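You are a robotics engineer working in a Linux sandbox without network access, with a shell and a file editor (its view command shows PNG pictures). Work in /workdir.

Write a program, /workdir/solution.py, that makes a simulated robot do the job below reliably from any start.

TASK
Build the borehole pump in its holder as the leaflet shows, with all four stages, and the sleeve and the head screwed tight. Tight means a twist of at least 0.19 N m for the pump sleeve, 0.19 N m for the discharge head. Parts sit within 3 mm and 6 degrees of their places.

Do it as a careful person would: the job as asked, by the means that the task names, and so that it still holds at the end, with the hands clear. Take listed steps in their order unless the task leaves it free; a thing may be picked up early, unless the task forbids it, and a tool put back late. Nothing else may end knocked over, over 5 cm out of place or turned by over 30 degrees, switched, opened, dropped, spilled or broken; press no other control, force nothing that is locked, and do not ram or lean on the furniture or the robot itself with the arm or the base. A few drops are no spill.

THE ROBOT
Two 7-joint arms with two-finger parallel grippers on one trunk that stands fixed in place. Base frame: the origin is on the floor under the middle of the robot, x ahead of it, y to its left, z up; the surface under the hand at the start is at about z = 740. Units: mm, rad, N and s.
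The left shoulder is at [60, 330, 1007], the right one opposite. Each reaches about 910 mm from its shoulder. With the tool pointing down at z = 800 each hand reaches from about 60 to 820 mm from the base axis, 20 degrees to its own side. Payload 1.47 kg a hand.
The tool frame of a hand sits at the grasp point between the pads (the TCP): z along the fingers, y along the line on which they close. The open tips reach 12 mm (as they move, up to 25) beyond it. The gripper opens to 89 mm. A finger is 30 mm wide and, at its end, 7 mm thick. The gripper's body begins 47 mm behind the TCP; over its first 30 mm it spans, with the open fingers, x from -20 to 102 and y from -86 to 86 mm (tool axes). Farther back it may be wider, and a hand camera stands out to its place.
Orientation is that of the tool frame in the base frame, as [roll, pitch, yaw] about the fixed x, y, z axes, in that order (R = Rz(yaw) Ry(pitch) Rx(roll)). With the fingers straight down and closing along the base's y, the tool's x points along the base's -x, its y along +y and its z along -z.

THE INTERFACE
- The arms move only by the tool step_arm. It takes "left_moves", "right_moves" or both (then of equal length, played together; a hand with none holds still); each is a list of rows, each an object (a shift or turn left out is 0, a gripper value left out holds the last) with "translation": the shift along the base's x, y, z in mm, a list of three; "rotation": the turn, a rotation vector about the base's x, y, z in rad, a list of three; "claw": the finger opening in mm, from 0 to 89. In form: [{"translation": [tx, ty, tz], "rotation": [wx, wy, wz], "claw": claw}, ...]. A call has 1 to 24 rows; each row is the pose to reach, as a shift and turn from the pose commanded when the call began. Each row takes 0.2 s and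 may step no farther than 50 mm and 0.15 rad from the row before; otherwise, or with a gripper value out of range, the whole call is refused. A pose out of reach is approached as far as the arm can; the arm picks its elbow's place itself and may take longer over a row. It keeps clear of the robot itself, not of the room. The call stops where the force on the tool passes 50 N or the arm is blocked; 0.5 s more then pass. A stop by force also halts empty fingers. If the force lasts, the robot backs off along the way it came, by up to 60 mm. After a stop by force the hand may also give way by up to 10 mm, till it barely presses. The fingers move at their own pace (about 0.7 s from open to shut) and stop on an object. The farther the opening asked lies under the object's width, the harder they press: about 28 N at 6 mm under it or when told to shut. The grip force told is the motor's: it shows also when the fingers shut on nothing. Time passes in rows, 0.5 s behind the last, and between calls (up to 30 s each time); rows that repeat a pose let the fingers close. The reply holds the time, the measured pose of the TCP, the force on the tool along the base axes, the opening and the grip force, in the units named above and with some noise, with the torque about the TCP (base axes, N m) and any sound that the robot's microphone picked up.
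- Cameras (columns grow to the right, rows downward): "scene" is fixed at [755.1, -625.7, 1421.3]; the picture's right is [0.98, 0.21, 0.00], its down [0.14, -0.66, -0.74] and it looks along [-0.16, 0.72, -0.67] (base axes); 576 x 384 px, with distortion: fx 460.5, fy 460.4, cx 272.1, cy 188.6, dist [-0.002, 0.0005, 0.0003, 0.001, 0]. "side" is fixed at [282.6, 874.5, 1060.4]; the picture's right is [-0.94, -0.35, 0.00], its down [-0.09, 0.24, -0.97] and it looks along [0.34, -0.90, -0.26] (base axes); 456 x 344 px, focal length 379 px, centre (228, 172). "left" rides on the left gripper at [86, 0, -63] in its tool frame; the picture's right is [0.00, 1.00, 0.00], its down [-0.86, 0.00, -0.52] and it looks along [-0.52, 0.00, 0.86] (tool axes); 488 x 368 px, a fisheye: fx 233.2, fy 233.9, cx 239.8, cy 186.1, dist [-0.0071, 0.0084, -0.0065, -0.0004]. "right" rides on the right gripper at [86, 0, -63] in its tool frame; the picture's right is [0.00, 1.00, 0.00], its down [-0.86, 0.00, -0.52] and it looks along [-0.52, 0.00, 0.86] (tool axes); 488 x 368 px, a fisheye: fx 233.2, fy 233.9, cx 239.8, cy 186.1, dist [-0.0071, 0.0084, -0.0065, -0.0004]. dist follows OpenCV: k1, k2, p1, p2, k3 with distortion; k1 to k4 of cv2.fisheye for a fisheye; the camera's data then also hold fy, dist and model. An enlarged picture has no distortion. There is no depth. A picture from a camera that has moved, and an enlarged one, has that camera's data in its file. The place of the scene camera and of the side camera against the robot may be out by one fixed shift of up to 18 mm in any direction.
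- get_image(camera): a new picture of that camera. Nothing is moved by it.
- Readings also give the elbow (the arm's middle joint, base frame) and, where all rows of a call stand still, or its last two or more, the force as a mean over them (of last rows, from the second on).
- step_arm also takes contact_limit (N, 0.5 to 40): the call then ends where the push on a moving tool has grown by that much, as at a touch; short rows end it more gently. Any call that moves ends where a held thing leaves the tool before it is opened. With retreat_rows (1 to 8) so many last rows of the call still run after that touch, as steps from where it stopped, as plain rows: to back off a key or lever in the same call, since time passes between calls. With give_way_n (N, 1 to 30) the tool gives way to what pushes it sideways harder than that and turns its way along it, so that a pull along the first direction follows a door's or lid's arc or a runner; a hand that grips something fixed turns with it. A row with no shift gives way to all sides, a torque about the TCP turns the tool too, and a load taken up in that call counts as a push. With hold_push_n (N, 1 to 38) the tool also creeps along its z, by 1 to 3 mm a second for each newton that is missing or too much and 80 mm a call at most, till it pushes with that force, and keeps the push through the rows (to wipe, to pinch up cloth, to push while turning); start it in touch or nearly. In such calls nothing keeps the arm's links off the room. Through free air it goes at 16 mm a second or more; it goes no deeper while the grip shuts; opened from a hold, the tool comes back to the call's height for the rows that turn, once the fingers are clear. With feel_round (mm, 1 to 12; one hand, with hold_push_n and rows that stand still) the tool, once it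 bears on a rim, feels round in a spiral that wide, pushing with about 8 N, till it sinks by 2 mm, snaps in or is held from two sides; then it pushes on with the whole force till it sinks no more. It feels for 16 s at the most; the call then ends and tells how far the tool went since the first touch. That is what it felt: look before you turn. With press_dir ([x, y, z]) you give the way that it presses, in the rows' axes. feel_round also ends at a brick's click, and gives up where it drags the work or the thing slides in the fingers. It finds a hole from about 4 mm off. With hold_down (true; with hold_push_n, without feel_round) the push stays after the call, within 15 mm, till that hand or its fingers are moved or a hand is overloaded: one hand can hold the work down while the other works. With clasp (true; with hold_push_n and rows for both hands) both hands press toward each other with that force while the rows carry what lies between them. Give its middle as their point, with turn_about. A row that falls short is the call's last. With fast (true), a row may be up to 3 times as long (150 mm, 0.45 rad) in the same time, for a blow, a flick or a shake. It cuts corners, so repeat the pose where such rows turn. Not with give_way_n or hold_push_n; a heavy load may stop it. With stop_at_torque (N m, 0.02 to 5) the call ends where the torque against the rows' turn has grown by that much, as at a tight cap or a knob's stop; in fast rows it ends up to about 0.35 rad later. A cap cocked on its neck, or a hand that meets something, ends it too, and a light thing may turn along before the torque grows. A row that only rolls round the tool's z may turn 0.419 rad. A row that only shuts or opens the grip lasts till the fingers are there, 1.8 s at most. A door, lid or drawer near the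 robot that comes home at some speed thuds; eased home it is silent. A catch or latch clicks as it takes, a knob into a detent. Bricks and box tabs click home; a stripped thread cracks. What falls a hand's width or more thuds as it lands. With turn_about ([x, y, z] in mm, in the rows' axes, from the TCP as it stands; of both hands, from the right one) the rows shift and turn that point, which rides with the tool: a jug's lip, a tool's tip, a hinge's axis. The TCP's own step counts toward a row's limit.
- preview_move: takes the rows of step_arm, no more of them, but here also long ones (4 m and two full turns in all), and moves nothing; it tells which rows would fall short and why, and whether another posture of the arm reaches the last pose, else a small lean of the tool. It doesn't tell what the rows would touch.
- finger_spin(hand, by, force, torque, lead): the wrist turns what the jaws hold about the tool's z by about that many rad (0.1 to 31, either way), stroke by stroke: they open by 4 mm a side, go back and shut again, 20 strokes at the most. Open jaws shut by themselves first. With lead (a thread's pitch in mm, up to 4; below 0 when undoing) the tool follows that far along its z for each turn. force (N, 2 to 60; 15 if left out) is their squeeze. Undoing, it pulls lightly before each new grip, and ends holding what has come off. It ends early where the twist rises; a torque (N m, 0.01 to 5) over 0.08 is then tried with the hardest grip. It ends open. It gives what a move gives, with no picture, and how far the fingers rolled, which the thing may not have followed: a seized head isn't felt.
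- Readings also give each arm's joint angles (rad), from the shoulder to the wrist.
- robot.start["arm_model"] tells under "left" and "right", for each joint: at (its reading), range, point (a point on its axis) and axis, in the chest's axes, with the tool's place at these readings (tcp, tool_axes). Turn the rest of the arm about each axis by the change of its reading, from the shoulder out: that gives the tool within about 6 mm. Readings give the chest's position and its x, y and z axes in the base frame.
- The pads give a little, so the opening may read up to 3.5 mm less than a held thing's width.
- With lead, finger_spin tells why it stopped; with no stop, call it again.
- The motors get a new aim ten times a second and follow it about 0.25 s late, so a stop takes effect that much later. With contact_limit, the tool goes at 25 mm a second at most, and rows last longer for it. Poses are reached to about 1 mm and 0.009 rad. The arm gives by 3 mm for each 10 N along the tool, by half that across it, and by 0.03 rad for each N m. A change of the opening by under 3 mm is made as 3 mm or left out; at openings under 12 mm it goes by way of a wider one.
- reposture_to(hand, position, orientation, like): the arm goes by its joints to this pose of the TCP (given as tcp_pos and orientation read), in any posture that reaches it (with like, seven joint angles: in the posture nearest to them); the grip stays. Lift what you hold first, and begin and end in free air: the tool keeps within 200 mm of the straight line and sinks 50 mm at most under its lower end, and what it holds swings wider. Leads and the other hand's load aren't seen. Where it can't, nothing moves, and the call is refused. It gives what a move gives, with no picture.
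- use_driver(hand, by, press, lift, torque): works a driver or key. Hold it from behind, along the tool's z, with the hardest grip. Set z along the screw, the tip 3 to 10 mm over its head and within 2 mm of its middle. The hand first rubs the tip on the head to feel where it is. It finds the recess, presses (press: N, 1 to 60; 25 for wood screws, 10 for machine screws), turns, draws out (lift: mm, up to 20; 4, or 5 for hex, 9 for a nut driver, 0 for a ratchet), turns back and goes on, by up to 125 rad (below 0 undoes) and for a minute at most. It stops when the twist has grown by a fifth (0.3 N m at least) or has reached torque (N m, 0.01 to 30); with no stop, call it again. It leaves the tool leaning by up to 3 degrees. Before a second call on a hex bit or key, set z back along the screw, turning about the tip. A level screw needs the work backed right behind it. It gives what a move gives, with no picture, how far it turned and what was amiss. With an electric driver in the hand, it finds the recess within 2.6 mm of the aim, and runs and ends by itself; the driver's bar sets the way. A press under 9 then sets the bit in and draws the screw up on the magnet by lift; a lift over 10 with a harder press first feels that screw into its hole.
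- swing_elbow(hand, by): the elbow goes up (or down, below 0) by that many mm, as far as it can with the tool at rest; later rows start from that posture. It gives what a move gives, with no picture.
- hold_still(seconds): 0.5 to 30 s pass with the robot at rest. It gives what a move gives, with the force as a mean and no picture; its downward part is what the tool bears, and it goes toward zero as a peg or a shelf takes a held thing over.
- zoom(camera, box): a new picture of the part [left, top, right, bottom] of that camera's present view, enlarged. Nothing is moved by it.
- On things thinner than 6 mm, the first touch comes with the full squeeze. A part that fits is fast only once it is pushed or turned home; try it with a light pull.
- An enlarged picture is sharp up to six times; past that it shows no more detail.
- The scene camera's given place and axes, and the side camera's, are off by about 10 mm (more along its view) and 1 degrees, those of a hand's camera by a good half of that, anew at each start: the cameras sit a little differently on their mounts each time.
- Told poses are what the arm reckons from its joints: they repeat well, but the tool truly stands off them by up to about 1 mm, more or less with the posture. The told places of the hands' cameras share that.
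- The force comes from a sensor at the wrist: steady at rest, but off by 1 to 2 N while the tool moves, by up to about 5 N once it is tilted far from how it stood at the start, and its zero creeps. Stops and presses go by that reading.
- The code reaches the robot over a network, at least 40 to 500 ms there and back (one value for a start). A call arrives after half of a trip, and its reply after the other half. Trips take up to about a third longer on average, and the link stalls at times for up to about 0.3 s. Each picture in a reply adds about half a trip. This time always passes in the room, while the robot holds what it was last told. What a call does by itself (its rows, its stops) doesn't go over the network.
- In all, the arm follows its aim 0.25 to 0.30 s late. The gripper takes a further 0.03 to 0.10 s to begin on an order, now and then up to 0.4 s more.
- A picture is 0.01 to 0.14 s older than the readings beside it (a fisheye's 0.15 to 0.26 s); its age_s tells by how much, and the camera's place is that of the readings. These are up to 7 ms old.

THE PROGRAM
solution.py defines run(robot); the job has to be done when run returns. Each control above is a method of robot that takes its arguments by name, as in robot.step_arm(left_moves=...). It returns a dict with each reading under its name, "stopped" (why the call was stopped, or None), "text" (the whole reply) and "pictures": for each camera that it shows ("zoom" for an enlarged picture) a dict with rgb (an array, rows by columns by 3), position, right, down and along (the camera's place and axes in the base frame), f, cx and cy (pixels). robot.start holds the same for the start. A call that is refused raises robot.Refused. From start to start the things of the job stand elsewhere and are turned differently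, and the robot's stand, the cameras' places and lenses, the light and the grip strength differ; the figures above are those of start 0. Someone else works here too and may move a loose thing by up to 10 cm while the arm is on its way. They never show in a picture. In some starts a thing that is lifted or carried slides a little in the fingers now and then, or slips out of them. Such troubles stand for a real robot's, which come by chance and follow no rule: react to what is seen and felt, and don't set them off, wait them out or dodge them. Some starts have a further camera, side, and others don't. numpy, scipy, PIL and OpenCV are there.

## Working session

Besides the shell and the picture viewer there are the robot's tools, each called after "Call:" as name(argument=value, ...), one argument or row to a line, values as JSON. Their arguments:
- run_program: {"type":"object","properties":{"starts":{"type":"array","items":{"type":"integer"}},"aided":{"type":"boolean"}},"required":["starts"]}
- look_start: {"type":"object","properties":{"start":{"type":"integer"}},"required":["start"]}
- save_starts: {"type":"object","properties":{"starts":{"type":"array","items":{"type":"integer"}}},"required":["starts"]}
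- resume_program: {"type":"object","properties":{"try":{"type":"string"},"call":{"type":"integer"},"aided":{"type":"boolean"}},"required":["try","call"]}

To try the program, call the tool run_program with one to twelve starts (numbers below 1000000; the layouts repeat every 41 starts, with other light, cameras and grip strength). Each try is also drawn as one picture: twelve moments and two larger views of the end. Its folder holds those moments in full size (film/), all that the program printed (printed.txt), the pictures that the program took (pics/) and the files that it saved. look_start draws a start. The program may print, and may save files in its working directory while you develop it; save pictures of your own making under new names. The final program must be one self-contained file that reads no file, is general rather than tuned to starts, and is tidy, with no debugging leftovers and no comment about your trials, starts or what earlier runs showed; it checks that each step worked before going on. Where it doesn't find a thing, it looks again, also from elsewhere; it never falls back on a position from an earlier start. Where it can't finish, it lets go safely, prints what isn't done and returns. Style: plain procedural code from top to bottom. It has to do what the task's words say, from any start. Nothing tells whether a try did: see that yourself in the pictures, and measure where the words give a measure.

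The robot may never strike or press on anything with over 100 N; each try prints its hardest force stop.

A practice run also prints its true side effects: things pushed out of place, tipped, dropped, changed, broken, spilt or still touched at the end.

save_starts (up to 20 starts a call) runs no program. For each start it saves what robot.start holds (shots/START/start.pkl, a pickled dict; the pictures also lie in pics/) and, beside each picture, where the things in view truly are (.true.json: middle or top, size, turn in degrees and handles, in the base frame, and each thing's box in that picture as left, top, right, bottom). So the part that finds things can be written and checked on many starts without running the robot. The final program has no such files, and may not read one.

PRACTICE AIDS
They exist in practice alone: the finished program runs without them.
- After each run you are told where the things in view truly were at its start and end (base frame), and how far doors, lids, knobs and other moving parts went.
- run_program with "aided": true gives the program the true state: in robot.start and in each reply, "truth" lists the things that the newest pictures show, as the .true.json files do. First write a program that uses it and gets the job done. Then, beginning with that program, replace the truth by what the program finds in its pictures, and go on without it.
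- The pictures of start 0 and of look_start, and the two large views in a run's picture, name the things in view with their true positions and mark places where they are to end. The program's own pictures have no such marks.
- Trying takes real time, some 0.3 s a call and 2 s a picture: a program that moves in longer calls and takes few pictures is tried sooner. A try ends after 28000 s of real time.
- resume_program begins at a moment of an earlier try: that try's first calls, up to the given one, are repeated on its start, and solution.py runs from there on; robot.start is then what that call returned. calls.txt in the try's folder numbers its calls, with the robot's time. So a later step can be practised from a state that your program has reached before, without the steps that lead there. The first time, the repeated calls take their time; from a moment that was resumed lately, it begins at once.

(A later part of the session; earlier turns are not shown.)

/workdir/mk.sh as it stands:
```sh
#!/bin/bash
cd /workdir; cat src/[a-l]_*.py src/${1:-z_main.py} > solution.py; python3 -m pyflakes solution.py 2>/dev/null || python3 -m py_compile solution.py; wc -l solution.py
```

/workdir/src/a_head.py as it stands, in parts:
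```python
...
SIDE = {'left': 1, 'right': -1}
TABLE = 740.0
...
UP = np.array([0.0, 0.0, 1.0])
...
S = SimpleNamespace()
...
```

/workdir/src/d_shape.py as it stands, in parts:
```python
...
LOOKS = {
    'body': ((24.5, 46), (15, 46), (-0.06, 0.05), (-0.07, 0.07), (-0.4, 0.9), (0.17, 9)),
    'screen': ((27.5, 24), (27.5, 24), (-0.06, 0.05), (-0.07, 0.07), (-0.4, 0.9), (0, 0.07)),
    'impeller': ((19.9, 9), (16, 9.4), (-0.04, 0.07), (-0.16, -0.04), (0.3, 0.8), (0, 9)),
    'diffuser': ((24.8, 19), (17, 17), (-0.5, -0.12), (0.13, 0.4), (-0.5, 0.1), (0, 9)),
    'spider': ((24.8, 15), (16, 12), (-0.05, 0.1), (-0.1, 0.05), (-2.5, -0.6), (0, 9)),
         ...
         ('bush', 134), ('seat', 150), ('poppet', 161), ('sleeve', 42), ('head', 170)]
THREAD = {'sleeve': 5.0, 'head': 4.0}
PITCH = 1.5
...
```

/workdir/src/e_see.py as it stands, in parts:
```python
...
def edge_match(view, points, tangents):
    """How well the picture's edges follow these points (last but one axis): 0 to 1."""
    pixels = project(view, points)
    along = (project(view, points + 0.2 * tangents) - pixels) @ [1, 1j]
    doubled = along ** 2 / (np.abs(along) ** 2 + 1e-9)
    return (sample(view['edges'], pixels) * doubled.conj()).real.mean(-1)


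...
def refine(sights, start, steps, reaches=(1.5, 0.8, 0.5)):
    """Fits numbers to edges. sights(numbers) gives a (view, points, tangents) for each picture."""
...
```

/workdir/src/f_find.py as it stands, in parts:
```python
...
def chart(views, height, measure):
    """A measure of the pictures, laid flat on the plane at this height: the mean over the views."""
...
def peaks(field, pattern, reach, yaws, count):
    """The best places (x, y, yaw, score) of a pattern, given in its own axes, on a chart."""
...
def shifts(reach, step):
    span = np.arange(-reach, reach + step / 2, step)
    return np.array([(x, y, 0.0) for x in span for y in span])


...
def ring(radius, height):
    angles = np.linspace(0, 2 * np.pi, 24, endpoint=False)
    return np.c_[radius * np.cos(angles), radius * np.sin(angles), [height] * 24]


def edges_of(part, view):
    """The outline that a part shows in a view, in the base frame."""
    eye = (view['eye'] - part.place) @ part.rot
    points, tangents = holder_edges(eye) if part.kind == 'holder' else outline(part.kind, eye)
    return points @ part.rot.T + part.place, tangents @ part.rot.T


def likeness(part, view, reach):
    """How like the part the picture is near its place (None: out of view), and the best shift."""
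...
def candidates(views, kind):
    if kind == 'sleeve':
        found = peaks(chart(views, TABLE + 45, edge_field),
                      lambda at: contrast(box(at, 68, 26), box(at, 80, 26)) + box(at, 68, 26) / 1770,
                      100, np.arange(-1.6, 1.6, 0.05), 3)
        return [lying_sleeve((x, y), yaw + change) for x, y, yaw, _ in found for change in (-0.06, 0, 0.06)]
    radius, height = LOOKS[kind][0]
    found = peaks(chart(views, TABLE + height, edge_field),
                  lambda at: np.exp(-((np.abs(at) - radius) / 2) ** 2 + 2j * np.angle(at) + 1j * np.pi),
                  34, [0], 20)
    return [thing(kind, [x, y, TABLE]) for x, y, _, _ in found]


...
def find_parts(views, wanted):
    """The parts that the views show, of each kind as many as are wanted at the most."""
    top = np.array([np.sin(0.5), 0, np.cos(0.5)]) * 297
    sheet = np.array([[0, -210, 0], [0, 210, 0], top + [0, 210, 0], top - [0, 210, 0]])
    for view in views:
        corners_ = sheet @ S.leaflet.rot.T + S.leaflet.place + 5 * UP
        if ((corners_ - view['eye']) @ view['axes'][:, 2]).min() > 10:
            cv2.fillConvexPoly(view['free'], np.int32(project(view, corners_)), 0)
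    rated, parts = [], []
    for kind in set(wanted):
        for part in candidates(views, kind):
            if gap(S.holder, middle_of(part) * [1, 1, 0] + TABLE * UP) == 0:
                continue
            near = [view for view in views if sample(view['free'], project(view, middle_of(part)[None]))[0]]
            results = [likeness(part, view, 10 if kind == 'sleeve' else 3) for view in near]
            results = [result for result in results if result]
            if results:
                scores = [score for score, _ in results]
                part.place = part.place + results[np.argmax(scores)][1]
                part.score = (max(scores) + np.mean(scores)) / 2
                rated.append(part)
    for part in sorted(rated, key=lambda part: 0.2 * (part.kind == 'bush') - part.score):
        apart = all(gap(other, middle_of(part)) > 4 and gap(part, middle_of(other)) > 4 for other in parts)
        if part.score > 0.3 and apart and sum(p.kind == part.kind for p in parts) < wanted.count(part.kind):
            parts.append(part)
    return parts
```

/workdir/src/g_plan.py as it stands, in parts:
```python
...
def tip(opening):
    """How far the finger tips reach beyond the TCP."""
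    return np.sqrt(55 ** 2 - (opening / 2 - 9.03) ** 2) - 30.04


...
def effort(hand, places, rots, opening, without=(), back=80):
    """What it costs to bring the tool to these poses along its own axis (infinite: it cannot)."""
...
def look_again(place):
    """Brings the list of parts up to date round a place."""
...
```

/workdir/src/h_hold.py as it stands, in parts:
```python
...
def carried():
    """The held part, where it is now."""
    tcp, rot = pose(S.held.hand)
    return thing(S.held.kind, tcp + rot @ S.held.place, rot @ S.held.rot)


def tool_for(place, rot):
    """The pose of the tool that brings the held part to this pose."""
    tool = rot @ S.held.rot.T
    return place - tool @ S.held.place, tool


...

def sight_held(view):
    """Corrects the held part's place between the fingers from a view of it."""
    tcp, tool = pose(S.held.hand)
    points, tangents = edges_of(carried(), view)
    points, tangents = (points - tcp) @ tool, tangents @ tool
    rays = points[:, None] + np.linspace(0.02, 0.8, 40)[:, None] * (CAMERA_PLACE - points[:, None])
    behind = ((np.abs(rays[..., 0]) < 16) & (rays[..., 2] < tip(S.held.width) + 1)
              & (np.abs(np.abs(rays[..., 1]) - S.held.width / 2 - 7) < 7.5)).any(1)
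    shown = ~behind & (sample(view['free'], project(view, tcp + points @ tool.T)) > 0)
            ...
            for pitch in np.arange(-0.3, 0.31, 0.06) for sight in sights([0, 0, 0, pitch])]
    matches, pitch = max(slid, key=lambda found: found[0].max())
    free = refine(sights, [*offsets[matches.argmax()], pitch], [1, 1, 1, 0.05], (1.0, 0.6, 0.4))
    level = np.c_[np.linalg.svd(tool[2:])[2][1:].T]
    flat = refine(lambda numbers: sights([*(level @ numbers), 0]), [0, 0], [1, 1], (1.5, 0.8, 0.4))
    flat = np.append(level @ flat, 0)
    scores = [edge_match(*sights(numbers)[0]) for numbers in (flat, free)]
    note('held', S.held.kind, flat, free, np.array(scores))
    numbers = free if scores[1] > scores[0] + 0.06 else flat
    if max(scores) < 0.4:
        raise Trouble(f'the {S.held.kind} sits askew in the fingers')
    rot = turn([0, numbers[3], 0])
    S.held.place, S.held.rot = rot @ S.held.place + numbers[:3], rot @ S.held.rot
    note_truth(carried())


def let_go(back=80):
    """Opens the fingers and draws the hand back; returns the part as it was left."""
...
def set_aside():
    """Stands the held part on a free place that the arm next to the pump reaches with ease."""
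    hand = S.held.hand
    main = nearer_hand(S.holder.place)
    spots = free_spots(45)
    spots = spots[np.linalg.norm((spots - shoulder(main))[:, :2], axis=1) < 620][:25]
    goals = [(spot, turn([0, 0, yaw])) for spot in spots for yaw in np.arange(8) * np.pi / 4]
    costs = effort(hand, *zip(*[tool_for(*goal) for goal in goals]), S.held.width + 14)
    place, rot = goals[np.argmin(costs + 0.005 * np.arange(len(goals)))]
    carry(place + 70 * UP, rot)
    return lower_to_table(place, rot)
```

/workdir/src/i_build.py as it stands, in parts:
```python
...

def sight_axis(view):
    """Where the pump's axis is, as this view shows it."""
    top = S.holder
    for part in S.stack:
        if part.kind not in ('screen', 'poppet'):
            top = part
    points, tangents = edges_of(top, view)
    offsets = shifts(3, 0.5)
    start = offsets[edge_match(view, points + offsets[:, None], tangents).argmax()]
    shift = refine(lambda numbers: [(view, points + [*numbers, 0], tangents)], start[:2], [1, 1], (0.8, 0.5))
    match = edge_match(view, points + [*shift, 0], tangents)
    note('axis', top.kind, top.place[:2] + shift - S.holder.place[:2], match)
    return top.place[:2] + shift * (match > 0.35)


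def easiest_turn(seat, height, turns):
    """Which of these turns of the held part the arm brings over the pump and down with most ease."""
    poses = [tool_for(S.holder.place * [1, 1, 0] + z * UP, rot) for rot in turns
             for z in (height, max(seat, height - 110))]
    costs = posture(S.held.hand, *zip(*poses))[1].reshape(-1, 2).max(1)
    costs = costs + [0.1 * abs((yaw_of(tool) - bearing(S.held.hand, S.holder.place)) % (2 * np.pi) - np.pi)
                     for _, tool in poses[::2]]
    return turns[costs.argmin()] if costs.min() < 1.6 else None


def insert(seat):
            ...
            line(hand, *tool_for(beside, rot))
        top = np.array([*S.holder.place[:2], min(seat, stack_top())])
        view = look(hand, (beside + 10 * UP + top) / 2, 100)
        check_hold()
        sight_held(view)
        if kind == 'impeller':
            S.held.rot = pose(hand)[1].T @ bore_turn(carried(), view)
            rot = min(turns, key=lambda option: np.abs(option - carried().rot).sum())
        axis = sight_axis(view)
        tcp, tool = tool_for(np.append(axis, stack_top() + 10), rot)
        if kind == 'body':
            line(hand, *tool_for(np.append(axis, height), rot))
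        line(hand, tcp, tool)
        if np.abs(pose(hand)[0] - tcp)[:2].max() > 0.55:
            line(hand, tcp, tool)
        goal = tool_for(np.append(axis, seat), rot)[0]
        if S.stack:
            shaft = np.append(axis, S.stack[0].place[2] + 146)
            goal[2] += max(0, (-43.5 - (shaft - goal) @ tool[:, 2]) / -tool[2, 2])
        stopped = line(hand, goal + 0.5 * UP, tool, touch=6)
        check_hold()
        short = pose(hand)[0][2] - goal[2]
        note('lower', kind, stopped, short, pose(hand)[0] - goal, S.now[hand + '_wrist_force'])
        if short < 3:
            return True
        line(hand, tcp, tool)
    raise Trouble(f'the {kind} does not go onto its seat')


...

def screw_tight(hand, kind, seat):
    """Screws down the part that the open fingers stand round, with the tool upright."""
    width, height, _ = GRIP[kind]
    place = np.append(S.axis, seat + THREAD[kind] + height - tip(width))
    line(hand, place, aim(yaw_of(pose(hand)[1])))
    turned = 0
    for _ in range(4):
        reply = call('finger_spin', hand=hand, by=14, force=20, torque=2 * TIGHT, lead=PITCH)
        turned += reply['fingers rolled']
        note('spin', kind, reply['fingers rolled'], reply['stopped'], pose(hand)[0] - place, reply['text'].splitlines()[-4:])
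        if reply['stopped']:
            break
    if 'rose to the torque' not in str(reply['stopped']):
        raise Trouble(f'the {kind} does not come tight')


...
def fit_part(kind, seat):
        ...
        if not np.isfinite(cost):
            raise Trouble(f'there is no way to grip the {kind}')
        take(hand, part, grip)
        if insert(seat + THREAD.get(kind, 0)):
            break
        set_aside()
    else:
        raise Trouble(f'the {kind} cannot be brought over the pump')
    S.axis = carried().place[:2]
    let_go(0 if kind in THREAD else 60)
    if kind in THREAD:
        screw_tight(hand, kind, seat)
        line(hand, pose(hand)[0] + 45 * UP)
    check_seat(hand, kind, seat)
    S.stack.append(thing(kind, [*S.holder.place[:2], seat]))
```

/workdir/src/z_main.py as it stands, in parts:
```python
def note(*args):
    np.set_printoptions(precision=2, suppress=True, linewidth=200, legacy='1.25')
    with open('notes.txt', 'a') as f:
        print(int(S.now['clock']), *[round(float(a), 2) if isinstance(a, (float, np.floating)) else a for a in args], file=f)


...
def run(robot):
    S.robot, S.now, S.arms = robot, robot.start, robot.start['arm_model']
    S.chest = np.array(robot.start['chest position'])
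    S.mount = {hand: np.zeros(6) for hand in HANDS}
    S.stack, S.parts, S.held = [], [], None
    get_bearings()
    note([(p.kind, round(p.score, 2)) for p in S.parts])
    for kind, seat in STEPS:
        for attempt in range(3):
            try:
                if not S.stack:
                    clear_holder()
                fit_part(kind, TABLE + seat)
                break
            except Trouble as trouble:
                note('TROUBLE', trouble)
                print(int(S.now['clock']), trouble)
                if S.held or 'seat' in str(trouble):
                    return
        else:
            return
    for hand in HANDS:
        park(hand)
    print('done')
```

```bash
cd /workdir && python3 - <<'E'
import re
def sub(f,a,b):
    s=open(f).read();assert s.count(a)==1,(f,a,s.count(a));open(f,'w').write(s.replace(a,b))
sub('src/i_build.py',"seat + THREAD[kind] + height - tip(width))","seat + THREAD[kind] + height + tip(width))")
s=open('src/i_build.py').read()
a=s.index('def sight_axis');b=s.index('def easiest_turn')
s=s[:a]+'''def shift_in(view, points, tangents, step):
    """The level shift that lays these edges best on the picture, and how well they match there."""
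    offsets = shifts(4, step)
    start = offsets[edge_match(view, points + offsets[:, None], tangents).argmax()]
    shift = refine(lambda numbers: [(view, points + [*numbers, 0], tangents)], start[:2], [1, 1], (1.6 * step, 1.2 * step))
    return shift, edge_match(view, points + [*shift, 0], tangents)


def sight_axis(hand, view):
    """Where the pump's axis is for this hand: at the shaft's tip for as long as that is in sight."""
    if 0 < len(S.stack) <= 12:
        shift, match = shift_in(view, S.holder.place + ring(2, 154), np.cross(UP, ring(1, 0)), 0.25)
        note('axis', 'tip', shift, match)
        if match > 0.8:
            S.axis[hand] = S.holder.place[:2] + shift
        if hand in S.axis:
            return S.axis[hand]
    top = [part for part in [S.holder] + S.stack if part.kind not in ('screen', 'poppet')][-1]
    shift, match = shift_in(view, *edges_of(top, view), 0.5)
    note('axis', top.kind, shift, match)
    return top.place[:2] + shift if match > 0.35 else S.axis.get(hand, top.place[:2])


'''+s[b:]
open('src/i_build.py','w').write(s)
sub('src/i_build.py',"sight_held(view)","sight_held(view, attempt > 0)")
sub('src/i_build.py',"axis = sight_axis(view)","axis = sight_axis(hand, view)")
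sub('src/i_build.py',"if short < 3:","if short < SLACK.get(kind, 3):")
sub('src/i_build.py',"def screw_tight(hand, kind, seat):","def screw_tight(hand, kind, seat, axis):")
sub('src/i_build.py',"np.append(S.axis, seat","np.append(axis, seat")
sub('src/i_build.py',"S.axis = carried().place[:2]\n    let_go(0 if kind in THREAD else 60)","left = let_go(0 if kind in THREAD else 60)")
sub('src/i_build.py',"screw_tight(hand, kind, seat)\n","screw_tight(hand, kind, seat, left.place[:2])\n")
sub('src/d_shape.py',"THREAD = {","# How far short of its seat a part may stop and yet be guided home when it is let go.\nSLACK = {'body': 4, 'impeller': 14, 'diffuser': 14, 'bush': 10, 'seat': 7, 'poppet': 4}\nTHREAD = {")
sub('src/h_hold.py',"def sight_held(view):","def sight_held(view, doubt):")
sub('src/h_hold.py',"numbers = free if scores[1] > scores[0] + 0.06 else flat","slid = doubt or np.linalg.norm((free - flat) * [1, 1, 1, 40]) > 4.5\n    numbers = free if slid and scores[1] > scores[0] + 0.06 else flat")
sub('src/f_find.py','''    radius, height = LOOKS[kind][0]
    found = peaks(chart(views, TABLE + height, edge_field),
                  lambda at: np.exp(-((np.abs(at) - radius) / 2) ** 2 + 2j * np.angle(at) + 1j * np.pi),
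                  34, [0], 20)
''','''    found = []
    for radius, height in [LOOKS[kind][0]] + [(28.7, 4)] * (kind == 'body'):
        found += peaks(chart(views, TABLE + height, edge_field),
                       lambda at: -np.exp(-((np.abs(at) - radius) / 2) ** 2 + 2j * np.angle(at)), 34, [0], 20)
''')
sub('src/f_find.py',"likeness(part, view, 10 if kind == 'sleeve' else 3)","likeness(part, view, {'sleeve': 10, 'body': 6}.get(kind, 3))")
sub('src/h_hold.py',"""    costs = effort(hand, *zip(*[tool_for(*goal) for goal in goals]), S.held.width + 14)
""","""    places, rots = map(np.array, zip(*[tool_for(*goal) for goal in goals]))
    across = -SIDE[hand] * (places - 247 * rots[:, :, 2])[:, 1]
    costs = effort(hand, places, rots, S.held.width + 14) + np.maximum(across - 20, 0) / 40
""")
sub('src/z_main.py',"S.stack, S.parts, S.held = [], [], None","S.stack, S.parts, S.held, S.axis, S.lost = [], [], None, {}, None")
sub('src/z_main.py',"""                if S.held or""","""                if S.lost is not None:
                    look_again(S.lost)
                    S.lost = None
                if S.held or""")
E
./mk.sh
```

```text
1265 solution.py
```

Call:
run_program(
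  starts=[123,124,125,126,127,128,129,130,131,132],
  aided=true,
)

```text
start 123: the program ran to its end; ended at 766 s after 409 calls; force stops 0; side effects: none; picture: runs/032_start123/film.png
truly, at the start (base frame, mm): inlet body middle [701.0, 270.0, 813.0], turned 64.0 degrees; inlet screen middle [574.0, -56.0, 752.0], turned 141.0 degrees; stage impeller middle [376.0, 201.0, 749.0], turned 68.0 degrees; stage diffuser middle [437.0, -4.0, 750.0], turned 56.0 degrees; stage impeller middle [456.0, 169.0, 749.0], turned 44.0 degrees; stage diffuser middle [564.0, -151.0, 750.0], turned 159.0 degrees; stage impeller middle [542.0, 386.0, 749.0], turned -54.0 degrees; stage diffuser middle [438.0, -147.0, 750.0], turned -41.0 degrees; stage impeller middle [680.0, 414.0, 749.0], turned -106.0 degrees; stage diffuser middle [708.0, 6.0, 750.0], turned -106.0 degrees; bearing spider middle [547.0, 211.0, 748.0], turned 155.0 degrees; flanged shaft bush middle [645.0, -38.0, 752.0], turned -169.0 degrees; valve seat middle [686.0, -134.0, 749.0], turned 7.0 degrees; valve poppet middle [470.0, -245.0, 754.0], turned 154.0 degrees; pump sleeve middle [871.0, -116.0, 769.0], turned 19.0 degrees; discharge head middle [588.0, -287.0, 762.0], turned -83.0 degrees
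truly, at the end (base frame, mm): inlet body middle [457.0, 95.0, 767.0], turned 81.0 degrees; inlet screen middle [492.0, 90.0, 769.0], turned -89.0 degrees; stage impeller middle [408.0, 103.0, 764.0], turned 77.0 degrees; stage diffuser middle [429.0, 100.0, 764.0], turned 81.0 degrees; stage impeller middle [427.0, 100.0, 765.0], turned 77.0 degrees; stage diffuser middle [449.0, 97.0, 765.0], turned -97.0 degrees; stage impeller middle [446.0, 97.0, 766.0], turned 87.0 degrees; stage diffuser middle [469.0, 91.0, 766.0], turned 90.0 degrees; stage impeller middle [473.0, 92.0, 767.0], turned -102.0 degrees; stage diffuser middle [409.0, 103.0, 764.0], turned -97.0 degrees; bearing spider middle [391.0, 106.0, 764.0], turned -97.0 degrees; flanged shaft bush middle [384.0, 108.0, 764.0], turned -105.0 degrees; valve seat middle [374.0, 111.0, 765.0], turned 83.0 degrees; valve poppet middle [213.0, 105.0, 754.0], turned 171.0 degrees; pump sleeve middle [246.0, -127.0, 769.0], turned -132.0 degrees; discharge head middle [588.0, -287.0, 762.0], turned -83.0 degrees
solution.py:634: RuntimeWarning: invalid value encountered in arccos
  off = np.arccos(ray @ rot @ [np.sin(0.4), 0, -np.cos(0.4)])
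152 the screen was not gripped
173 the screen slipped out of the fingers
689 the sleeve is no longer where it was
703 the sleeve is no longer where it was
765 the sleeve is no longer where it was

start 124: the program ran to its end; ended at 736 s after 376 calls; force stops 0; side effects: none; picture: runs/032_start124/film.png
truly, at the start (base frame, mm): inlet body middle [673.0, -130.0, 813.0], turned -121.0 degrees; inlet screen middle [391.0, 56.0, 752.0], turned 75.0 degrees; stage impeller middle [571.0, 363.0, 749.0], turned -116.0 degrees; stage diffuser middle [556.0, 257.0, 750.0], turned 145.0 degrees; stage impeller middle [469.0, 280.0, 749.0], turned 83.0 degrees; stage diffuser middle [490.0, -133.0, 750.0], turned 31.0 degrees; stage impeller middle [703.0, 363.0, 749.0], turned 179.0 degrees; stage diffuser middle [662.0, 9.0, 750.0], turned 151.0 degrees; stage impeller middle [713.0, 154.0, 749.0], turned 1.0 degrees; stage diffuser middle [574.0, -183.0, 750.0], turned 3.0 degrees; bearing spider middle [504.0, 172.0, 748.0], turned -1.0 degrees; flanged shaft bush middle [456.0, 12.0, 752.0], turned 87.0 degrees; valve seat middle [463.0, -254.0, 749.0], turned 104.0 degrees; valve poppet middle [779.0, -185.0, 754.0], turned -132.0 degrees; pump sleeve middle [564.0, -333.0, 769.0], turned 157.0 degrees; discharge head middle [780.0, -81.0, 762.0], turned 124.0 degrees
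truly, at the end (base frame, mm): inlet body middle [570.0, 80.0, 821.0], turned -91.0 degrees; inlet screen middle [570.0, 80.0, 770.0], turned -177.0 degrees; stage impeller middle [570.0, 80.0, 843.0], turned -31.0 degrees; stage diffuser middle [570.0, 80.0, 864.0], turned -140.0 degrees; stage impeller middle [570.0, 80.0, 863.0], turned -30.0 degrees; stage diffuser middle [570.0, 80.0, 824.0], turned 150.0 degrees; stage impeller middle [570.0, 81.0, 803.0], turned -91.0 degrees; stage diffuser middle [570.0, 81.0, 804.0], turned 166.0 degrees; stage impeller middle [570.0, 80.0, 823.0], turned 97.0 degrees; stage diffuser middle [570.0, 80.0, 844.0], turned 122.0 degrees; bearing spider middle [570.0, 80.0, 882.0], turned -17.0 degrees; flanged shaft bush middle [570.0, 80.0, 886.0], turned -169.0 degrees; valve seat middle [570.0, 80.0, 899.0], turned 180.0 degrees; valve poppet middle [570.0, 79.0, 915.0], turned -43.0 degrees; pump sleeve middle [570.0, 80.0, 850.0], turned -30.0 degrees; discharge head middle [570.0, 80.0, 932.0], turned 154.0 degrees
done

start 125: the program ran to its end; ended at 542 s after 348 calls; force stops 0; side effects: none; picture: runs/032_start125/film.png
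truly, at the start (base frame, mm): inlet body middle [675.0, 74.0, 813.0], turned 171.0 degrees; inlet screen middle [508.0, 302.0, 752.0], turned 139.0 degrees; stage impeller middle [497.0, 101.0, 749.0], turned -107.0 degrees; stage diffuser middle [550.0, -82.0, 750.0], turned -15.0 degrees; stage impeller middle [720.0, 206.0, 749.0], turned 99.0 degrees; stage diffuser middle [511.0, -198.0, 750.0], turned 109.0 degrees; stage impeller middle [467.0, -77.0, 749.0], turned -142.0 degrees; stage diffuser middle [447.0, -324.0, 750.0], turned 28.0 degrees; stage impeller middle [635.0, 199.0, 749.0], turned 90.0 degrees; stage diffuser middle [705.0, -332.0, 750.0], turned -125.0 degrees; bearing spider middle [454.0, 392.0, 748.0], turned -147.0 degrees; flanged shaft bush middle [460.0, 193.0, 752.0], turned 67.0 degrees; valve seat middle [307.0, -78.0, 749.0], turned 152.0 degrees; valve poppet middle [540.0, 168.0, 754.0], turned 51.0 degrees; pump sleeve middle [662.0, -62.0, 769.0], turned 17.0 degrees; discharge head middle [710.0, -206.0, 762.0], turned 118.0 degrees
truly, at the end (base frame, mm): inlet body middle [571.0, 29.0, 821.0], turned 90.0 degrees; inlet screen middle [570.0, 29.0, 770.0], turned -144.0 degrees; stage impeller middle [571.0, 29.0, 803.0], turned -155.0 degrees; stage diffuser middle [571.0, 29.0, 804.0], turned 60.0 degrees; stage impeller middle [571.0, 30.0, 863.0], turned -150.0 degrees; stage diffuser middle [571.0, 30.0, 844.0], turned -146.0 degrees; stage impeller middle [571.0, 29.0, 843.0], turned -31.0 degrees; stage diffuser middle [571.0, 30.0, 864.0], turned 134.0 degrees; stage impeller middle [571.0, 29.0, 823.0], turned 150.0 degrees; stage diffuser middle [572.0, 29.0, 824.0], turned -5.0 degrees; bearing spider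 middle [572.0, 29.0, 882.0], turned -88.0 degrees; flanged shaft bush middle [571.0, 29.0, 886.0], turned 158.0 degrees; valve seat middle [571.0, 29.0, 899.0], turned -88.0 degrees; valve poppet middle [572.0, 30.0, 915.0], turned 144.0 degrees; pump sleeve middle [360.0, 121.0, 768.0], turned 56.0 degrees; discharge head middle [710.0, -206.0, 762.0], turned 118.0 degrees
508 the right hand does not reach its aim
525 the right hand does not reach its aim
542 the right hand does not reach its aim

start 126: the program ran to its end; ended at 817 s after 378 calls; force stops 0; side effects: none; picture: runs/032_start126/film.png
truly, at the start (base frame, mm): inlet body middle [498.0, 360.0, 813.0], turned 167.0 degrees; inlet screen middle [643.0, 252.0, 752.0], turned 135.0 degrees; stage impeller middle [524.0, 251.0, 749.0], turned -144.0 degrees; stage diffuser middle [498.0, 92.0, 750.0], turned 159.0 degrees; stage impeller middle [576.0, 367.0, 749.0], turned -98.0 degrees; stage diffuser middle [711.0, -137.0, 750.0], turned 145.0 degrees; stage impeller middle [282.0, 317.0, 749.0], turned -149.0 degrees; stage diffuser middle [471.0, -207.0, 750.0], turned -16.0 degrees; stage impeller middle [416.0, 91.0, 749.0], turned 100.0 degrees; stage diffuser middle [534.0, -129.0, 750.0], turned 18.0 degrees; bearing spider middle [721.0, 344.0, 748.0], turned 87.0 degrees; flanged shaft bush middle [683.0, 542.0, 752.0], turned 142.0 degrees; valve seat middle [579.0, -238.0, 749.0], turned -95.0 degrees; valve poppet middle [530.0, -45.0, 754.0], turned -80.0 degrees; pump sleeve middle [656.0, 23.0, 769.0], turned -27.0 degrees; discharge head middle [774.0, -38.0, 762.0], turned 167.0 degrees
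truly, at the end (base frame, mm): inlet body middle [570.0, 130.0, 821.0], turned 91.0 degrees; inlet screen middle [570.0, 130.0, 770.0], turned -145.0 degrees; stage impeller middle [570.0, 131.0, 803.0], turned -27.0 degrees; stage diffuser middle [571.0, 131.0, 804.0], turned 145.0 degrees; stage impeller middle [570.0, 130.0, 823.0], turned -29.0 degrees; stage diffuser middle [570.0, 130.0, 864.0], turned -109.0 degrees; stage impeller middle [570.0, 130.0, 863.0], turned -90.0 degrees; stage diffuser middle [570.0, 131.0, 844.0], turned 121.0 degrees; stage impeller middle [570.0, 130.0, 843.0], turned 150.0 degrees; stage diffuser middle [570.0, 131.0, 824.0], turned 138.0 degrees; bearing spider middle [570.0, 130.0, 882.0], turned 165.0 degrees; flanged shaft bush middle [570.0, 130.0, 886.0], turned -159.0 degrees; valve seat middle [570.0, 130.0, 899.0], turned 11.0 degrees; valve poppet middle [571.0, 130.0, 915.0], turned 42.0 degrees; pump sleeve middle [570.0, 130.0, 850.0], turned -14.0 degrees; discharge head middle [570.0, 130.0, 932.0], turned 167.0 degrees
done

start 127: the program ran to its end; ended at 431 s after 265 calls; force stops 0; side effects: bh bush is still touched; picture: runs/032_start127/film.png
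truly, at the start (base frame, mm): inlet body middle [714.0, 321.0, 813.0], turned -107.0 degrees; inlet screen middle [766.0, 477.0, 752.0], turned 84.0 degrees; stage impeller middle [491.0, 75.0, 749.0], turned 27.0 degrees; stage diffuser middle [670.0, -186.0, 750.0], turned -20.0 degrees; stage impeller middle [790.0, 224.0, 749.0], turned -118.0 degrees; stage diffuser middle [587.0, 65.0, 750.0], turned -102.0 degrees; stage impeller middle [560.0, 147.0, 749.0], turned 11.0 degrees; stage diffuser middle [650.0, -316.0, 750.0], turned -3.0 degrees; stage impeller middle [609.0, 446.0, 749.0], turned 123.0 degrees; stage diffuser middle [733.0, -343.0, 750.0], turned -87.0 degrees; bearing spider middle [517.0, 283.0, 748.0], turned 81.0 degrees; flanged shaft bush middle [681.0, 162.0, 752.0], turned -136.0 degrees; valve seat middle [509.0, -221.0, 749.0], turned 101.0 degrees; valve poppet middle [780.0, -201.0, 754.0], turned -171.0 degrees; pump sleeve middle [857.0, -86.0, 769.0], turned -6.0 degrees; discharge head middle [787.0, 91.0, 762.0], turned 110.0 degrees
truly, at the end (base frame, mm): inlet body middle [671.0, 79.0, 821.0], turned -90.0 degrees; inlet screen middle [671.0, 79.0, 770.0], turned 111.0 degrees; stage impeller middle [671.0, 79.0, 843.0], turned 89.0 degrees; stage diffuser middle [671.0, 79.0, 864.0], turned 70.0 degrees; stage impeller middle [671.0, 79.0, 863.0], turned -91.0 degrees; stage diffuser middle [671.0, 78.0, 804.0], turned -117.0 degrees; stage impeller middle [671.0, 79.0, 823.0], turned 90.0 degrees; stage diffuser middle [671.0, 78.0, 824.0], turned 102.0 degrees; stage impeller middle [671.0, 79.0, 803.0], turned -150.0 degrees; stage diffuser middle [671.0, 80.0, 844.0], turned 31.0 degrees; bearing spider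 middle [672.0, 79.0, 882.0], turned 170.0 degrees; flanged shaft bush middle [687.0, 153.0, 960.0], turned -33.0 degrees; valve seat middle [509.0, -221.0, 749.0], turned 101.0 degrees; valve poppet middle [780.0, -201.0, 754.0], turned -171.0 degrees; pump sleeve middle [857.0, -86.0, 769.0], turned -6.0 degrees; discharge head middle [787.0, 91.0, 762.0], turned 110.0 degrees
430 the left hand does not reach its aim

start 128: the program ran to its end; ended at 921 s after 515 calls; force stops 0; side effects: none; picture: runs/032_start128/film.png
truly, at the start (base frame, mm): inlet body middle [668.0, 62.0, 813.0], turned -139.0 degrees; inlet screen middle [502.0, 511.0, 752.0], turned 36.0 degrees; stage impeller middle [729.0, 185.0, 749.0], turned 95.0 degrees; stage diffuser middle [829.0, -43.0, 750.0], turned -157.0 degrees; stage impeller middle [696.0, 314.0, 749.0], turned 91.0 degrees; stage diffuser middle [760.0, 69.0, 750.0], turned 180.0 degrees; stage impeller middle [498.0, 253.0, 749.0], turned 18.0 degrees; stage diffuser middle [496.0, 7.0, 750.0], turned -119.0 degrees; stage impeller middle [646.0, 453.0, 749.0], turned 87.0 degrees; stage diffuser middle [466.0, 173.0, 750.0], turned 174.0 degrees; bearing spider middle [492.0, 375.0, 748.0], turned 120.0 degrees; flanged shaft bush middle [577.0, 290.0, 752.0], turned 177.0 degrees; valve seat middle [410.0, -71.0, 749.0], turned 64.0 degrees; valve poppet middle [639.0, -28.0, 754.0], turned -116.0 degrees; pump sleeve middle [678.0, -172.0, 769.0], turned 85.0 degrees; discharge head middle [518.0, -217.0, 762.0], turned -7.0 degrees
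truly, at the end (base frame, mm): inlet body middle [570.0, 129.0, 821.0], turned -90.0 degrees; inlet screen middle [571.0, 129.0, 770.0], turned 96.0 degrees; stage impeller middle [570.0, 130.0, 863.0], turned -150.0 degrees; stage diffuser middle [570.0, 130.0, 864.0], turned -81.0 degrees; stage impeller middle [570.0, 129.0, 823.0], turned -150.0 degrees; stage diffuser middle [569.0, 130.0, 844.0], turned -180.0 degrees; stage impeller middle [570.0, 130.0, 843.0], turned 89.0 degrees; stage diffuser middle [570.0, 130.0, 824.0], turned -5.0 degrees; stage impeller middle [571.0, 129.0, 803.0], turned 150.0 degrees; stage diffuser middle [571.0, 129.0, 804.0], turned -84.0 degrees; bearing spider middle [571.0, 130.0, 882.0], turned -164.0 degrees; flanged shaft bush middle [571.0, 130.0, 886.0], turned -84.0 degrees; valve seat middle [572.0, 130.0, 899.0], turned -159.0 degrees; valve poppet middle [572.0, 130.0, 915.0], turned -13.0 degrees; pump sleeve middle [359.0, 120.0, 768.0], turned 56.0 degrees; discharge head middle [518.0, -217.0, 762.0], turned -7.0 degrees
solution.py:634: RuntimeWarning: invalid value encountered in arccos
  off = np.arccos(ray @ rot @ [np.sin(0.4), 0, -np.cos(0.4)])
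581 the sleeve is no longer where it was
754 the sleeve cannot be stood up
921 the sleeve cannot be stood up

start 129: the program ran to its end; ended at 874 s after 410 calls; force stops 0; side effects: none; picture: runs/032_start129/film.png
truly, at the start (base frame, mm): inlet body middle [467.0, 274.0, 813.0], turned 158.0 degrees; inlet screen middle [419.0, 171.0, 752.0], turned 151.0 degrees; stage impeller middle [644.0, 352.0, 749.0], turned -152.0 degrees; stage diffuser middle [464.0, -137.0, 750.0], turned 63.0 degrees; stage impeller middle [520.0, 461.0, 749.0], turned -80.0 degrees; stage diffuser middle [500.0, -43.0, 750.0], turned 46.0 degrees; stage impeller middle [367.0, 82.0, 749.0], turned 163.0 degrees; stage diffuser middle [456.0, -247.0, 750.0], turned -143.0 degrees; stage impeller middle [652.0, 126.0, 749.0], turned 64.0 degrees; stage diffuser middle [542.0, -198.0, 750.0], turned -98.0 degrees; bearing spider middle [612.0, 249.0, 748.0], turned 117.0 degrees; flanged shaft bush middle [543.0, 286.0, 752.0], turned -10.0 degrees; valve seat middle [628.0, -272.0, 749.0], turned 91.0 degrees; valve poppet middle [405.0, -57.0, 754.0], turned -18.0 degrees; pump sleeve middle [663.0, 14.0, 769.0], turned 124.0 degrees; discharge head middle [791.0, -85.0, 762.0], turned 140.0 degrees
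truly, at the end (base frame, mm): inlet body middle [570.0, 79.0, 821.0], turned 91.0 degrees; inlet screen middle [570.0, 79.0, 770.0], turned -120.0 degrees; stage impeller middle [571.0, 79.0, 863.0], turned -89.0 degrees; stage diffuser middle [570.0, 79.0, 804.0], turned -170.0 degrees; stage impeller middle [571.0, 79.0, 803.0], turned -29.0 degrees; stage diffuser middle [571.0, 80.0, 824.0], turned 151.0 degrees; stage impeller middle [570.0, 79.0, 823.0], turned -89.0 degrees; stage diffuser middle [571.0, 79.0, 864.0], turned 156.0 degrees; stage impeller middle [571.0, 79.0, 843.0], turned 149.0 degrees; stage diffuser middle [571.0, 79.0, 844.0], turned 21.0 degrees; bearing spider middle [571.0, 79.0, 882.0], turned -169.0 degrees; flanged shaft bush middle [570.0, 79.0, 886.0], turned 67.0 degrees; valve seat middle [571.0, 79.0, 899.0], turned -133.0 degrees; valve poppet middle [571.0, 79.0, 915.0], turned 107.0 degrees; pump sleeve middle [570.0, 79.0, 850.0], turned -43.0 degrees; discharge head middle [570.0, 79.0, 932.0], turned 168.0 degrees
164 the impeller was not gripped
done

start 130: the program ran to its end; ended at 927 s after 385 calls; force stops 0; side effects: none; picture: runs/032_start130/film.png
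truly, at the start (base frame, mm): inlet body middle [595.0, 365.0, 813.0], turned 167.0 degrees; inlet screen middle [552.0, 86.0, 752.0], turned 63.0 degrees; stage impeller middle [489.0, -6.0, 749.0], turned 40.0 degrees; stage diffuser middle [733.0, -50.0, 750.0], turned 179.0 degrees; stage impeller middle [611.0, 254.0, 749.0], turned 91.0 degrees; stage diffuser middle [645.0, -146.0, 750.0], turned 178.0 degrees; stage impeller middle [384.0, 173.0, 749.0], turned -30.0 degrees; stage diffuser middle [686.0, 109.0, 750.0], turned -58.0 degrees; stage impeller middle [474.0, 178.0, 749.0], turned -27.0 degrees; stage diffuser middle [802.0, -200.0, 750.0], turned 132.0 degrees; bearing spider middle [469.0, 330.0, 748.0], turned -139.0 degrees; flanged shaft bush middle [394.0, 43.0, 752.0], turned 123.0 degrees; valve seat middle [726.0, -371.0, 749.0], turned 169.0 degrees; valve poppet middle [465.0, -393.0, 754.0], turned -82.0 degrees; pump sleeve middle [487.0, -236.0, 769.0], turned -84.0 degrees; discharge head middle [626.0, -241.0, 762.0], turned 76.0 degrees
truly, at the end (base frame, mm): inlet body middle [570.0, -20.0, 821.0], turned 92.0 degrees; inlet screen middle [570.0, -20.0, 770.0], turned 1.0 degrees; stage impeller middle [570.0, -20.0, 803.0], turned 39.0 degrees; stage diffuser middle [570.0, -20.0, 864.0], turned -118.0 degrees; stage impeller middle [570.0, -20.0, 843.0], turned 152.0 degrees; stage diffuser middle [570.0, -20.0, 804.0], turned -75.0 degrees; stage impeller middle [570.0, -20.0, 863.0], turned 32.0 degrees; stage diffuser middle [570.0, -20.0, 824.0], turned 36.0 degrees; stage impeller middle [570.0, -20.0, 823.0], turned 93.0 degrees; stage diffuser middle [570.0, -20.0, 844.0], turned 177.0 degrees; bearing spider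 middle [571.0, -20.0, 882.0], turned -77.0 degrees; flanged shaft bush middle [570.0, -21.0, 886.0], turned -139.0 degrees; valve seat middle [570.0, -20.0, 899.0], turned -53.0 degrees; valve poppet middle [570.0, -20.0, 915.0], turned 57.0 degrees; pump sleeve middle [570.0, -20.0, 850.0], turned -17.0 degrees; discharge head middle [570.0, -20.0, 932.0], turned -163.0 degrees
done

start 131: the program ran to its end; ended at 799 s after 405 calls; force stops 0; side effects: none; picture: runs/032_start131/film.png
truly, at the start (base frame, mm): inlet body middle [529.0, 144.0, 813.0], turned 98.0 degrees; inlet screen middle [651.0, 55.0, 752.0], turned -171.0 degrees; stage impeller middle [464.0, -88.0, 749.0], turned 118.0 degrees; stage diffuser middle [729.0, 29.0, 750.0], turned 171.0 degrees; stage impeller middle [497.0, 55.0, 749.0], turned 59.0 degrees; stage diffuser middle [413.0, -284.0, 750.0], turned 31.0 degrees; stage impeller middle [709.0, 314.0, 749.0], turned 123.0 degrees; stage diffuser middle [847.0, -160.0, 750.0], turned -71.0 degrees; stage impeller middle [588.0, 281.0, 749.0], turned -121.0 degrees; stage diffuser middle [586.0, -316.0, 750.0], turned 172.0 degrees; bearing spider middle [731.0, 167.0, 748.0], turned -27.0 degrees; flanged shaft bush middle [481.0, 285.0, 752.0], turned 78.0 degrees; valve seat middle [703.0, -295.0, 749.0], turned -91.0 degrees; valve poppet middle [445.0, -213.0, 754.0], turned -71.0 degrees; pump sleeve middle [561.0, -190.0, 769.0], turned -175.0 degrees; discharge head middle [700.0, -95.0, 762.0], turned -137.0 degrees
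truly, at the end (base frame, mm): inlet body middle [570.0, -21.0, 821.0], turned 89.0 degrees; inlet screen middle [571.0, -21.0, 770.0], turned 160.0 degrees; stage impeller middle [570.0, -21.0, 823.0], turned -152.0 degrees; stage diffuser middle [570.0, -21.0, 844.0], turned -145.0 degrees; stage impeller middle [570.0, -21.0, 803.0], turned 29.0 degrees; stage diffuser middle [570.0, -21.0, 824.0], turned 148.0 degrees; stage impeller middle [570.0, -21.0, 863.0], turned 149.0 degrees; stage diffuser middle [570.0, -21.0, 864.0], turned -87.0 degrees; stage impeller middle [570.0, -21.0, 843.0], turned -33.0 degrees; stage diffuser middle [571.0, -21.0, 804.0], turned -72.0 degrees; bearing spider middle [570.0, -21.0, 882.0], turned 46.0 degrees; flanged shaft bush middle [570.0, -21.0, 886.0], turned 154.0 degrees; valve seat middle [570.0, -21.0, 899.0], turned 30.0 degrees; valve poppet middle [571.0, -21.0, 915.0], turned 48.0 degrees; pump sleeve middle [570.0, -21.0, 850.0], turned 82.0 degrees; discharge head middle [570.0, -21.0, 932.0], turned -35.0 degrees
solution.py:634: RuntimeWarning: invalid value encountered in arccos
  off = np.arccos(ray @ rot @ [np.sin(0.4), 0, -np.cos(0.4)])
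531 the sleeve is no longer where it was
done

start 132: the program ran to its end; ended at 788 s after 376 calls; force stops 0; side effects: none; picture: runs/032_start132/film.png
truly, at the start (base frame, mm): inlet body middle [668.0, 186.0, 813.0], turned 99.0 degrees; inlet screen middle [540.0, 311.0, 752.0], turned -167.0 degrees; stage impeller middle [464.0, 408.0, 749.0], turned -35.0 degrees; stage diffuser middle [400.0, -67.0, 750.0], turned -147.0 degrees; stage impeller middle [521.0, 221.0, 749.0], turned -174.0 degrees; stage diffuser middle [384.0, 46.0, 750.0], turned 86.0 degrees; stage impeller middle [472.0, 150.0, 749.0], turned 78.0 degrees; stage diffuser middle [627.0, -108.0, 750.0], turned -150.0 degrees; stage impeller middle [299.0, 247.0, 749.0], turned -37.0 degrees; stage diffuser middle [784.0, -168.0, 750.0], turned -130.0 degrees; bearing spider middle [603.0, 418.0, 748.0], turned 31.0 degrees; flanged shaft bush middle [683.0, 391.0, 752.0], turned -175.0 degrees; valve seat middle [354.0, -176.0, 749.0], turned 60.0 degrees; valve poppet middle [614.0, -264.0, 754.0], turned 15.0 degrees; pump sleeve middle [813.0, -35.0, 769.0], turned -97.0 degrees; discharge head middle [598.0, -16.0, 762.0], turned -44.0 degrees
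truly, at the end (base frame, mm): inlet body middle [570.0, 79.0, 821.0], turned 89.0 degrees; inlet screen middle [570.0, 78.0, 770.0], turned -91.0 degrees; stage impeller middle [570.0, 79.0, 863.0], turned -151.0 degrees; stage diffuser middle [570.0, 79.0, 804.0], turned -31.0 degrees; stage impeller middle [570.0, 79.0, 823.0], turned -91.0 degrees; stage diffuser middle [570.0, 79.0, 844.0], turned -171.0 degrees; stage impeller middle [570.0, 79.0, 803.0], turned 146.0 degrees; stage diffuser middle [570.0, 79.0, 824.0], turned -28.0 degrees; stage impeller middle [570.0, 79.0, 843.0], turned 29.0 degrees; stage diffuser middle [570.0, 79.0, 864.0], turned -57.0 degrees; bearing spider middle [570.0, 79.0, 882.0], turned 90.0 degrees; flanged shaft bush middle [570.0, 79.0, 886.0], turned -114.0 degrees; valve seat middle [570.0, 79.0, 899.0], turned -178.0 degrees; valve poppet middle [571.0, 79.0, 915.0], turned 146.0 degrees; pump sleeve middle [570.0, 79.0, 850.0], turned -33.0 degrees; discharge head middle [570.0, 79.0, 932.0], turned -1.0 degrees
done
```

```bash
cd /workdir && for s in 123 125 128; do echo == $s; sed -n '/seated poppet/,$p' runs/032_start$s/notes.txt | cut -c1-130 | head -48; done; echo; tail -12 runs/032_start127/notes.txt | cut -c1-150; grep -n "screen" runs/032_start123/notes.txt | cut -c1-150
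```

```text
== 123
637 seated poppet 0.0 0.89 0.89 0.4
644 locate sleeve 0.74 [-0.6  0.6  0. ]
644 label 0.0
644 raise False inf left
644 relay 2.32 right
650 locate sleeve 0.7 [-1.2 -1.2  0. ]
658 grip sleeve 56.9 [0.58 0.66 1.46] 34.38
682 locate sleeve 0.1 [4.2 9.  0. ]
689 TROUBLE the sleeve is no longer where it was
696 locate sleeve 0.31 [ 9.  -0.6  0. ]
703 TROUBLE the sleeve is no longer where it was
745 locate sleeve 0.45 [-8.4  6.6  0. ]
745 label 0.1
745 raise True inf left
745 relay 0.3 right
755 locate sleeve 0.31 [-6.  -2.4  0. ]
765 TROUBLE the sleeve is no longer where it was
== 125
491 seated poppet -1.0 0.91 0.91 0.34
499 locate sleeve 0.76 [-2.4 -0.6  0. ]
499 label 0.09
499 raise True 0.6 right
508 TROUBLE the right hand does not reach its aim
517 locate sleeve 0.78 [-0.6 -0.6  0. ]
517 label 0.08
517 raise True 0.6 right
525 TROUBLE the right hand does not reach its aim
534 locate sleeve 0.76 [0.6 0.6 0. ]
534 label 0.09
534 raise True 0.6 right
542 TROUBLE the right hand does not reach its aim
== 128
529 seated poppet 1.0 0.92 0.92 0.29
534 locate sleeve 0.57 [-3.   1.2  0. ]
534 label 0.1
534 raise True inf left
534 relay 0.0 right
546 locate sleeve 0.59 [3.  4.2 0. ]
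552 grip sleeve 57.7 [ 0.31 -0.73  0.49] 0.0
574 locate sleeve 0.25 [ 0.6 -2.4  0. ]
581 TROUBLE the sleeve is no longer where it was
588 locate sleeve 0.6 [-4.8 -6.6  0. ]
588 label 0.0
595 locate sleeve 0.66 [-0.   1.2  0. ]
595 label 0.0
595 raise False 0.65 right
595 relay 0.0 right
605 locate sleeve 0.51 [-0.6 -1.2  0. ]
611 grip sleeve 57.7 [ 0.26 -0.37  0.09] 0.0
636 locate sleeve 0.68 [-0.   0.6  0. ]
636 label 0.0
643 locate sleeve 0.72 [ 1.2 -0.6  0. ]
643 label -0.0
643 raise False 0.59 right
643 relay 0.0 right
650 locate sleeve 0.59 [-0. -0.  0.]
656 grip sleeve 56.9 [ 0.04 -0.32  0.19] 0.0
678 locate sleeve 0.71 [-0.   1.8  0. ]
678 label 0.0
685 locate sleeve 0.66 [ 1.2 -0.6  0. ]
685 label -0.0
685 raise False 0.59 right
685 relay 0.0 right
692 locate sleeve 0.59 [-0. -0.  0.]
699 grip sleeve 56.9 [ 0.4  -0.28  0.26] 0.0
720 locate sleeve 0.7 [-0.   1.2  0. ]
720 label 0.0
727 locate sleeve 0.7 [ 1.2 -0.6  0. ]
727 label -0.0
727 raise False 0.59 right
727 relay 0.0 right
734 locate sleeve 0.58 [-0. -0.  0.]
741 grip sleeve 56.9 [-0.05  0.43  0.16] 0.0
754 TROUBLE the sleeve cannot be stood up
763 locate sleeve 0.71 [-0.   1.2  0. ]
763 label 0.0
770 locate sleeve 0.71 [ 1.2 -0.   0. ]
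770 label 0.0
770 raise False 0.59 right
770 relay 0.0 right

381 plan (0.0, 'left')
389 locate spider 0.76 [-0. -0.  0.]
395 grip spider 49.7 [-0.09 -0.15  0.11] 0.0
402 held spider [-0.83 -0.24  0.    0.  ] [-0.44 -0.22 -0.48  0.  ] [0.66 0.67]
402 TRUTH spider [ 1.17 -0.59 -0.5 ] tilt 0 0.11 yaw -21.05
402 axis tip [ 1.21 -0.53] 0.94
406 lower spider False 1.2 [-0.44  0.03  1.2 ] [0.0, 0.4, -0.3]
410 seated spider -2.0 0.77 0.77 0.22
410 plan (0.4047628388529384, 'left')
416 locate bush 0.82 [-0. -0.  0.]
422 grip bush 17.8 [0.98 0.31 0.99] 14.9
430 TROUBLE the left hand does not reach its aim
3:67 [('screen', 0.94), ('impeller', 0.92), ('seat', 0.9), ('head', 0.89), ('impeller', 0.87), ('impeller', 0.86), ('poppet', 0.85), ('diffuser', 0.82
19:135 locate screen 0.6 [-0.   0.6  0. ]
20:141 grip screen 50.0 [ 0.63 -0.42  0.1 ] 0.0
21:152 TROUBLE the screen was not gripped
23:159 locate screen 0.57 [-0. -0.  0.]
24:165 grip screen 58.0 [ 0.84 -0.14  0.9 ] 0.0
25:173 TROUBLE the screen slipped out of the fingers
27:189 locate screen 0.69 [-1.8 -1.8  0. ]
28:195 grip screen 58.0 [0.16 0.12 1.  ] 0.0
29:203 held screen [-0.59  0.03  0.    0.  ] [-0.07  0.02 -0.73 -0.  ] [0.73 0.77]
30:203 TRUTH screen [1.12 0.01 0.  ] tilt 0 0.0 yaw -19.1
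32:212 lower screen False 0.5 [0.04 0.23 0.5 ] [-0.2, 0.3, -0.2]
33:216 seated screen 5.0 0.6 0.57 0.46
```

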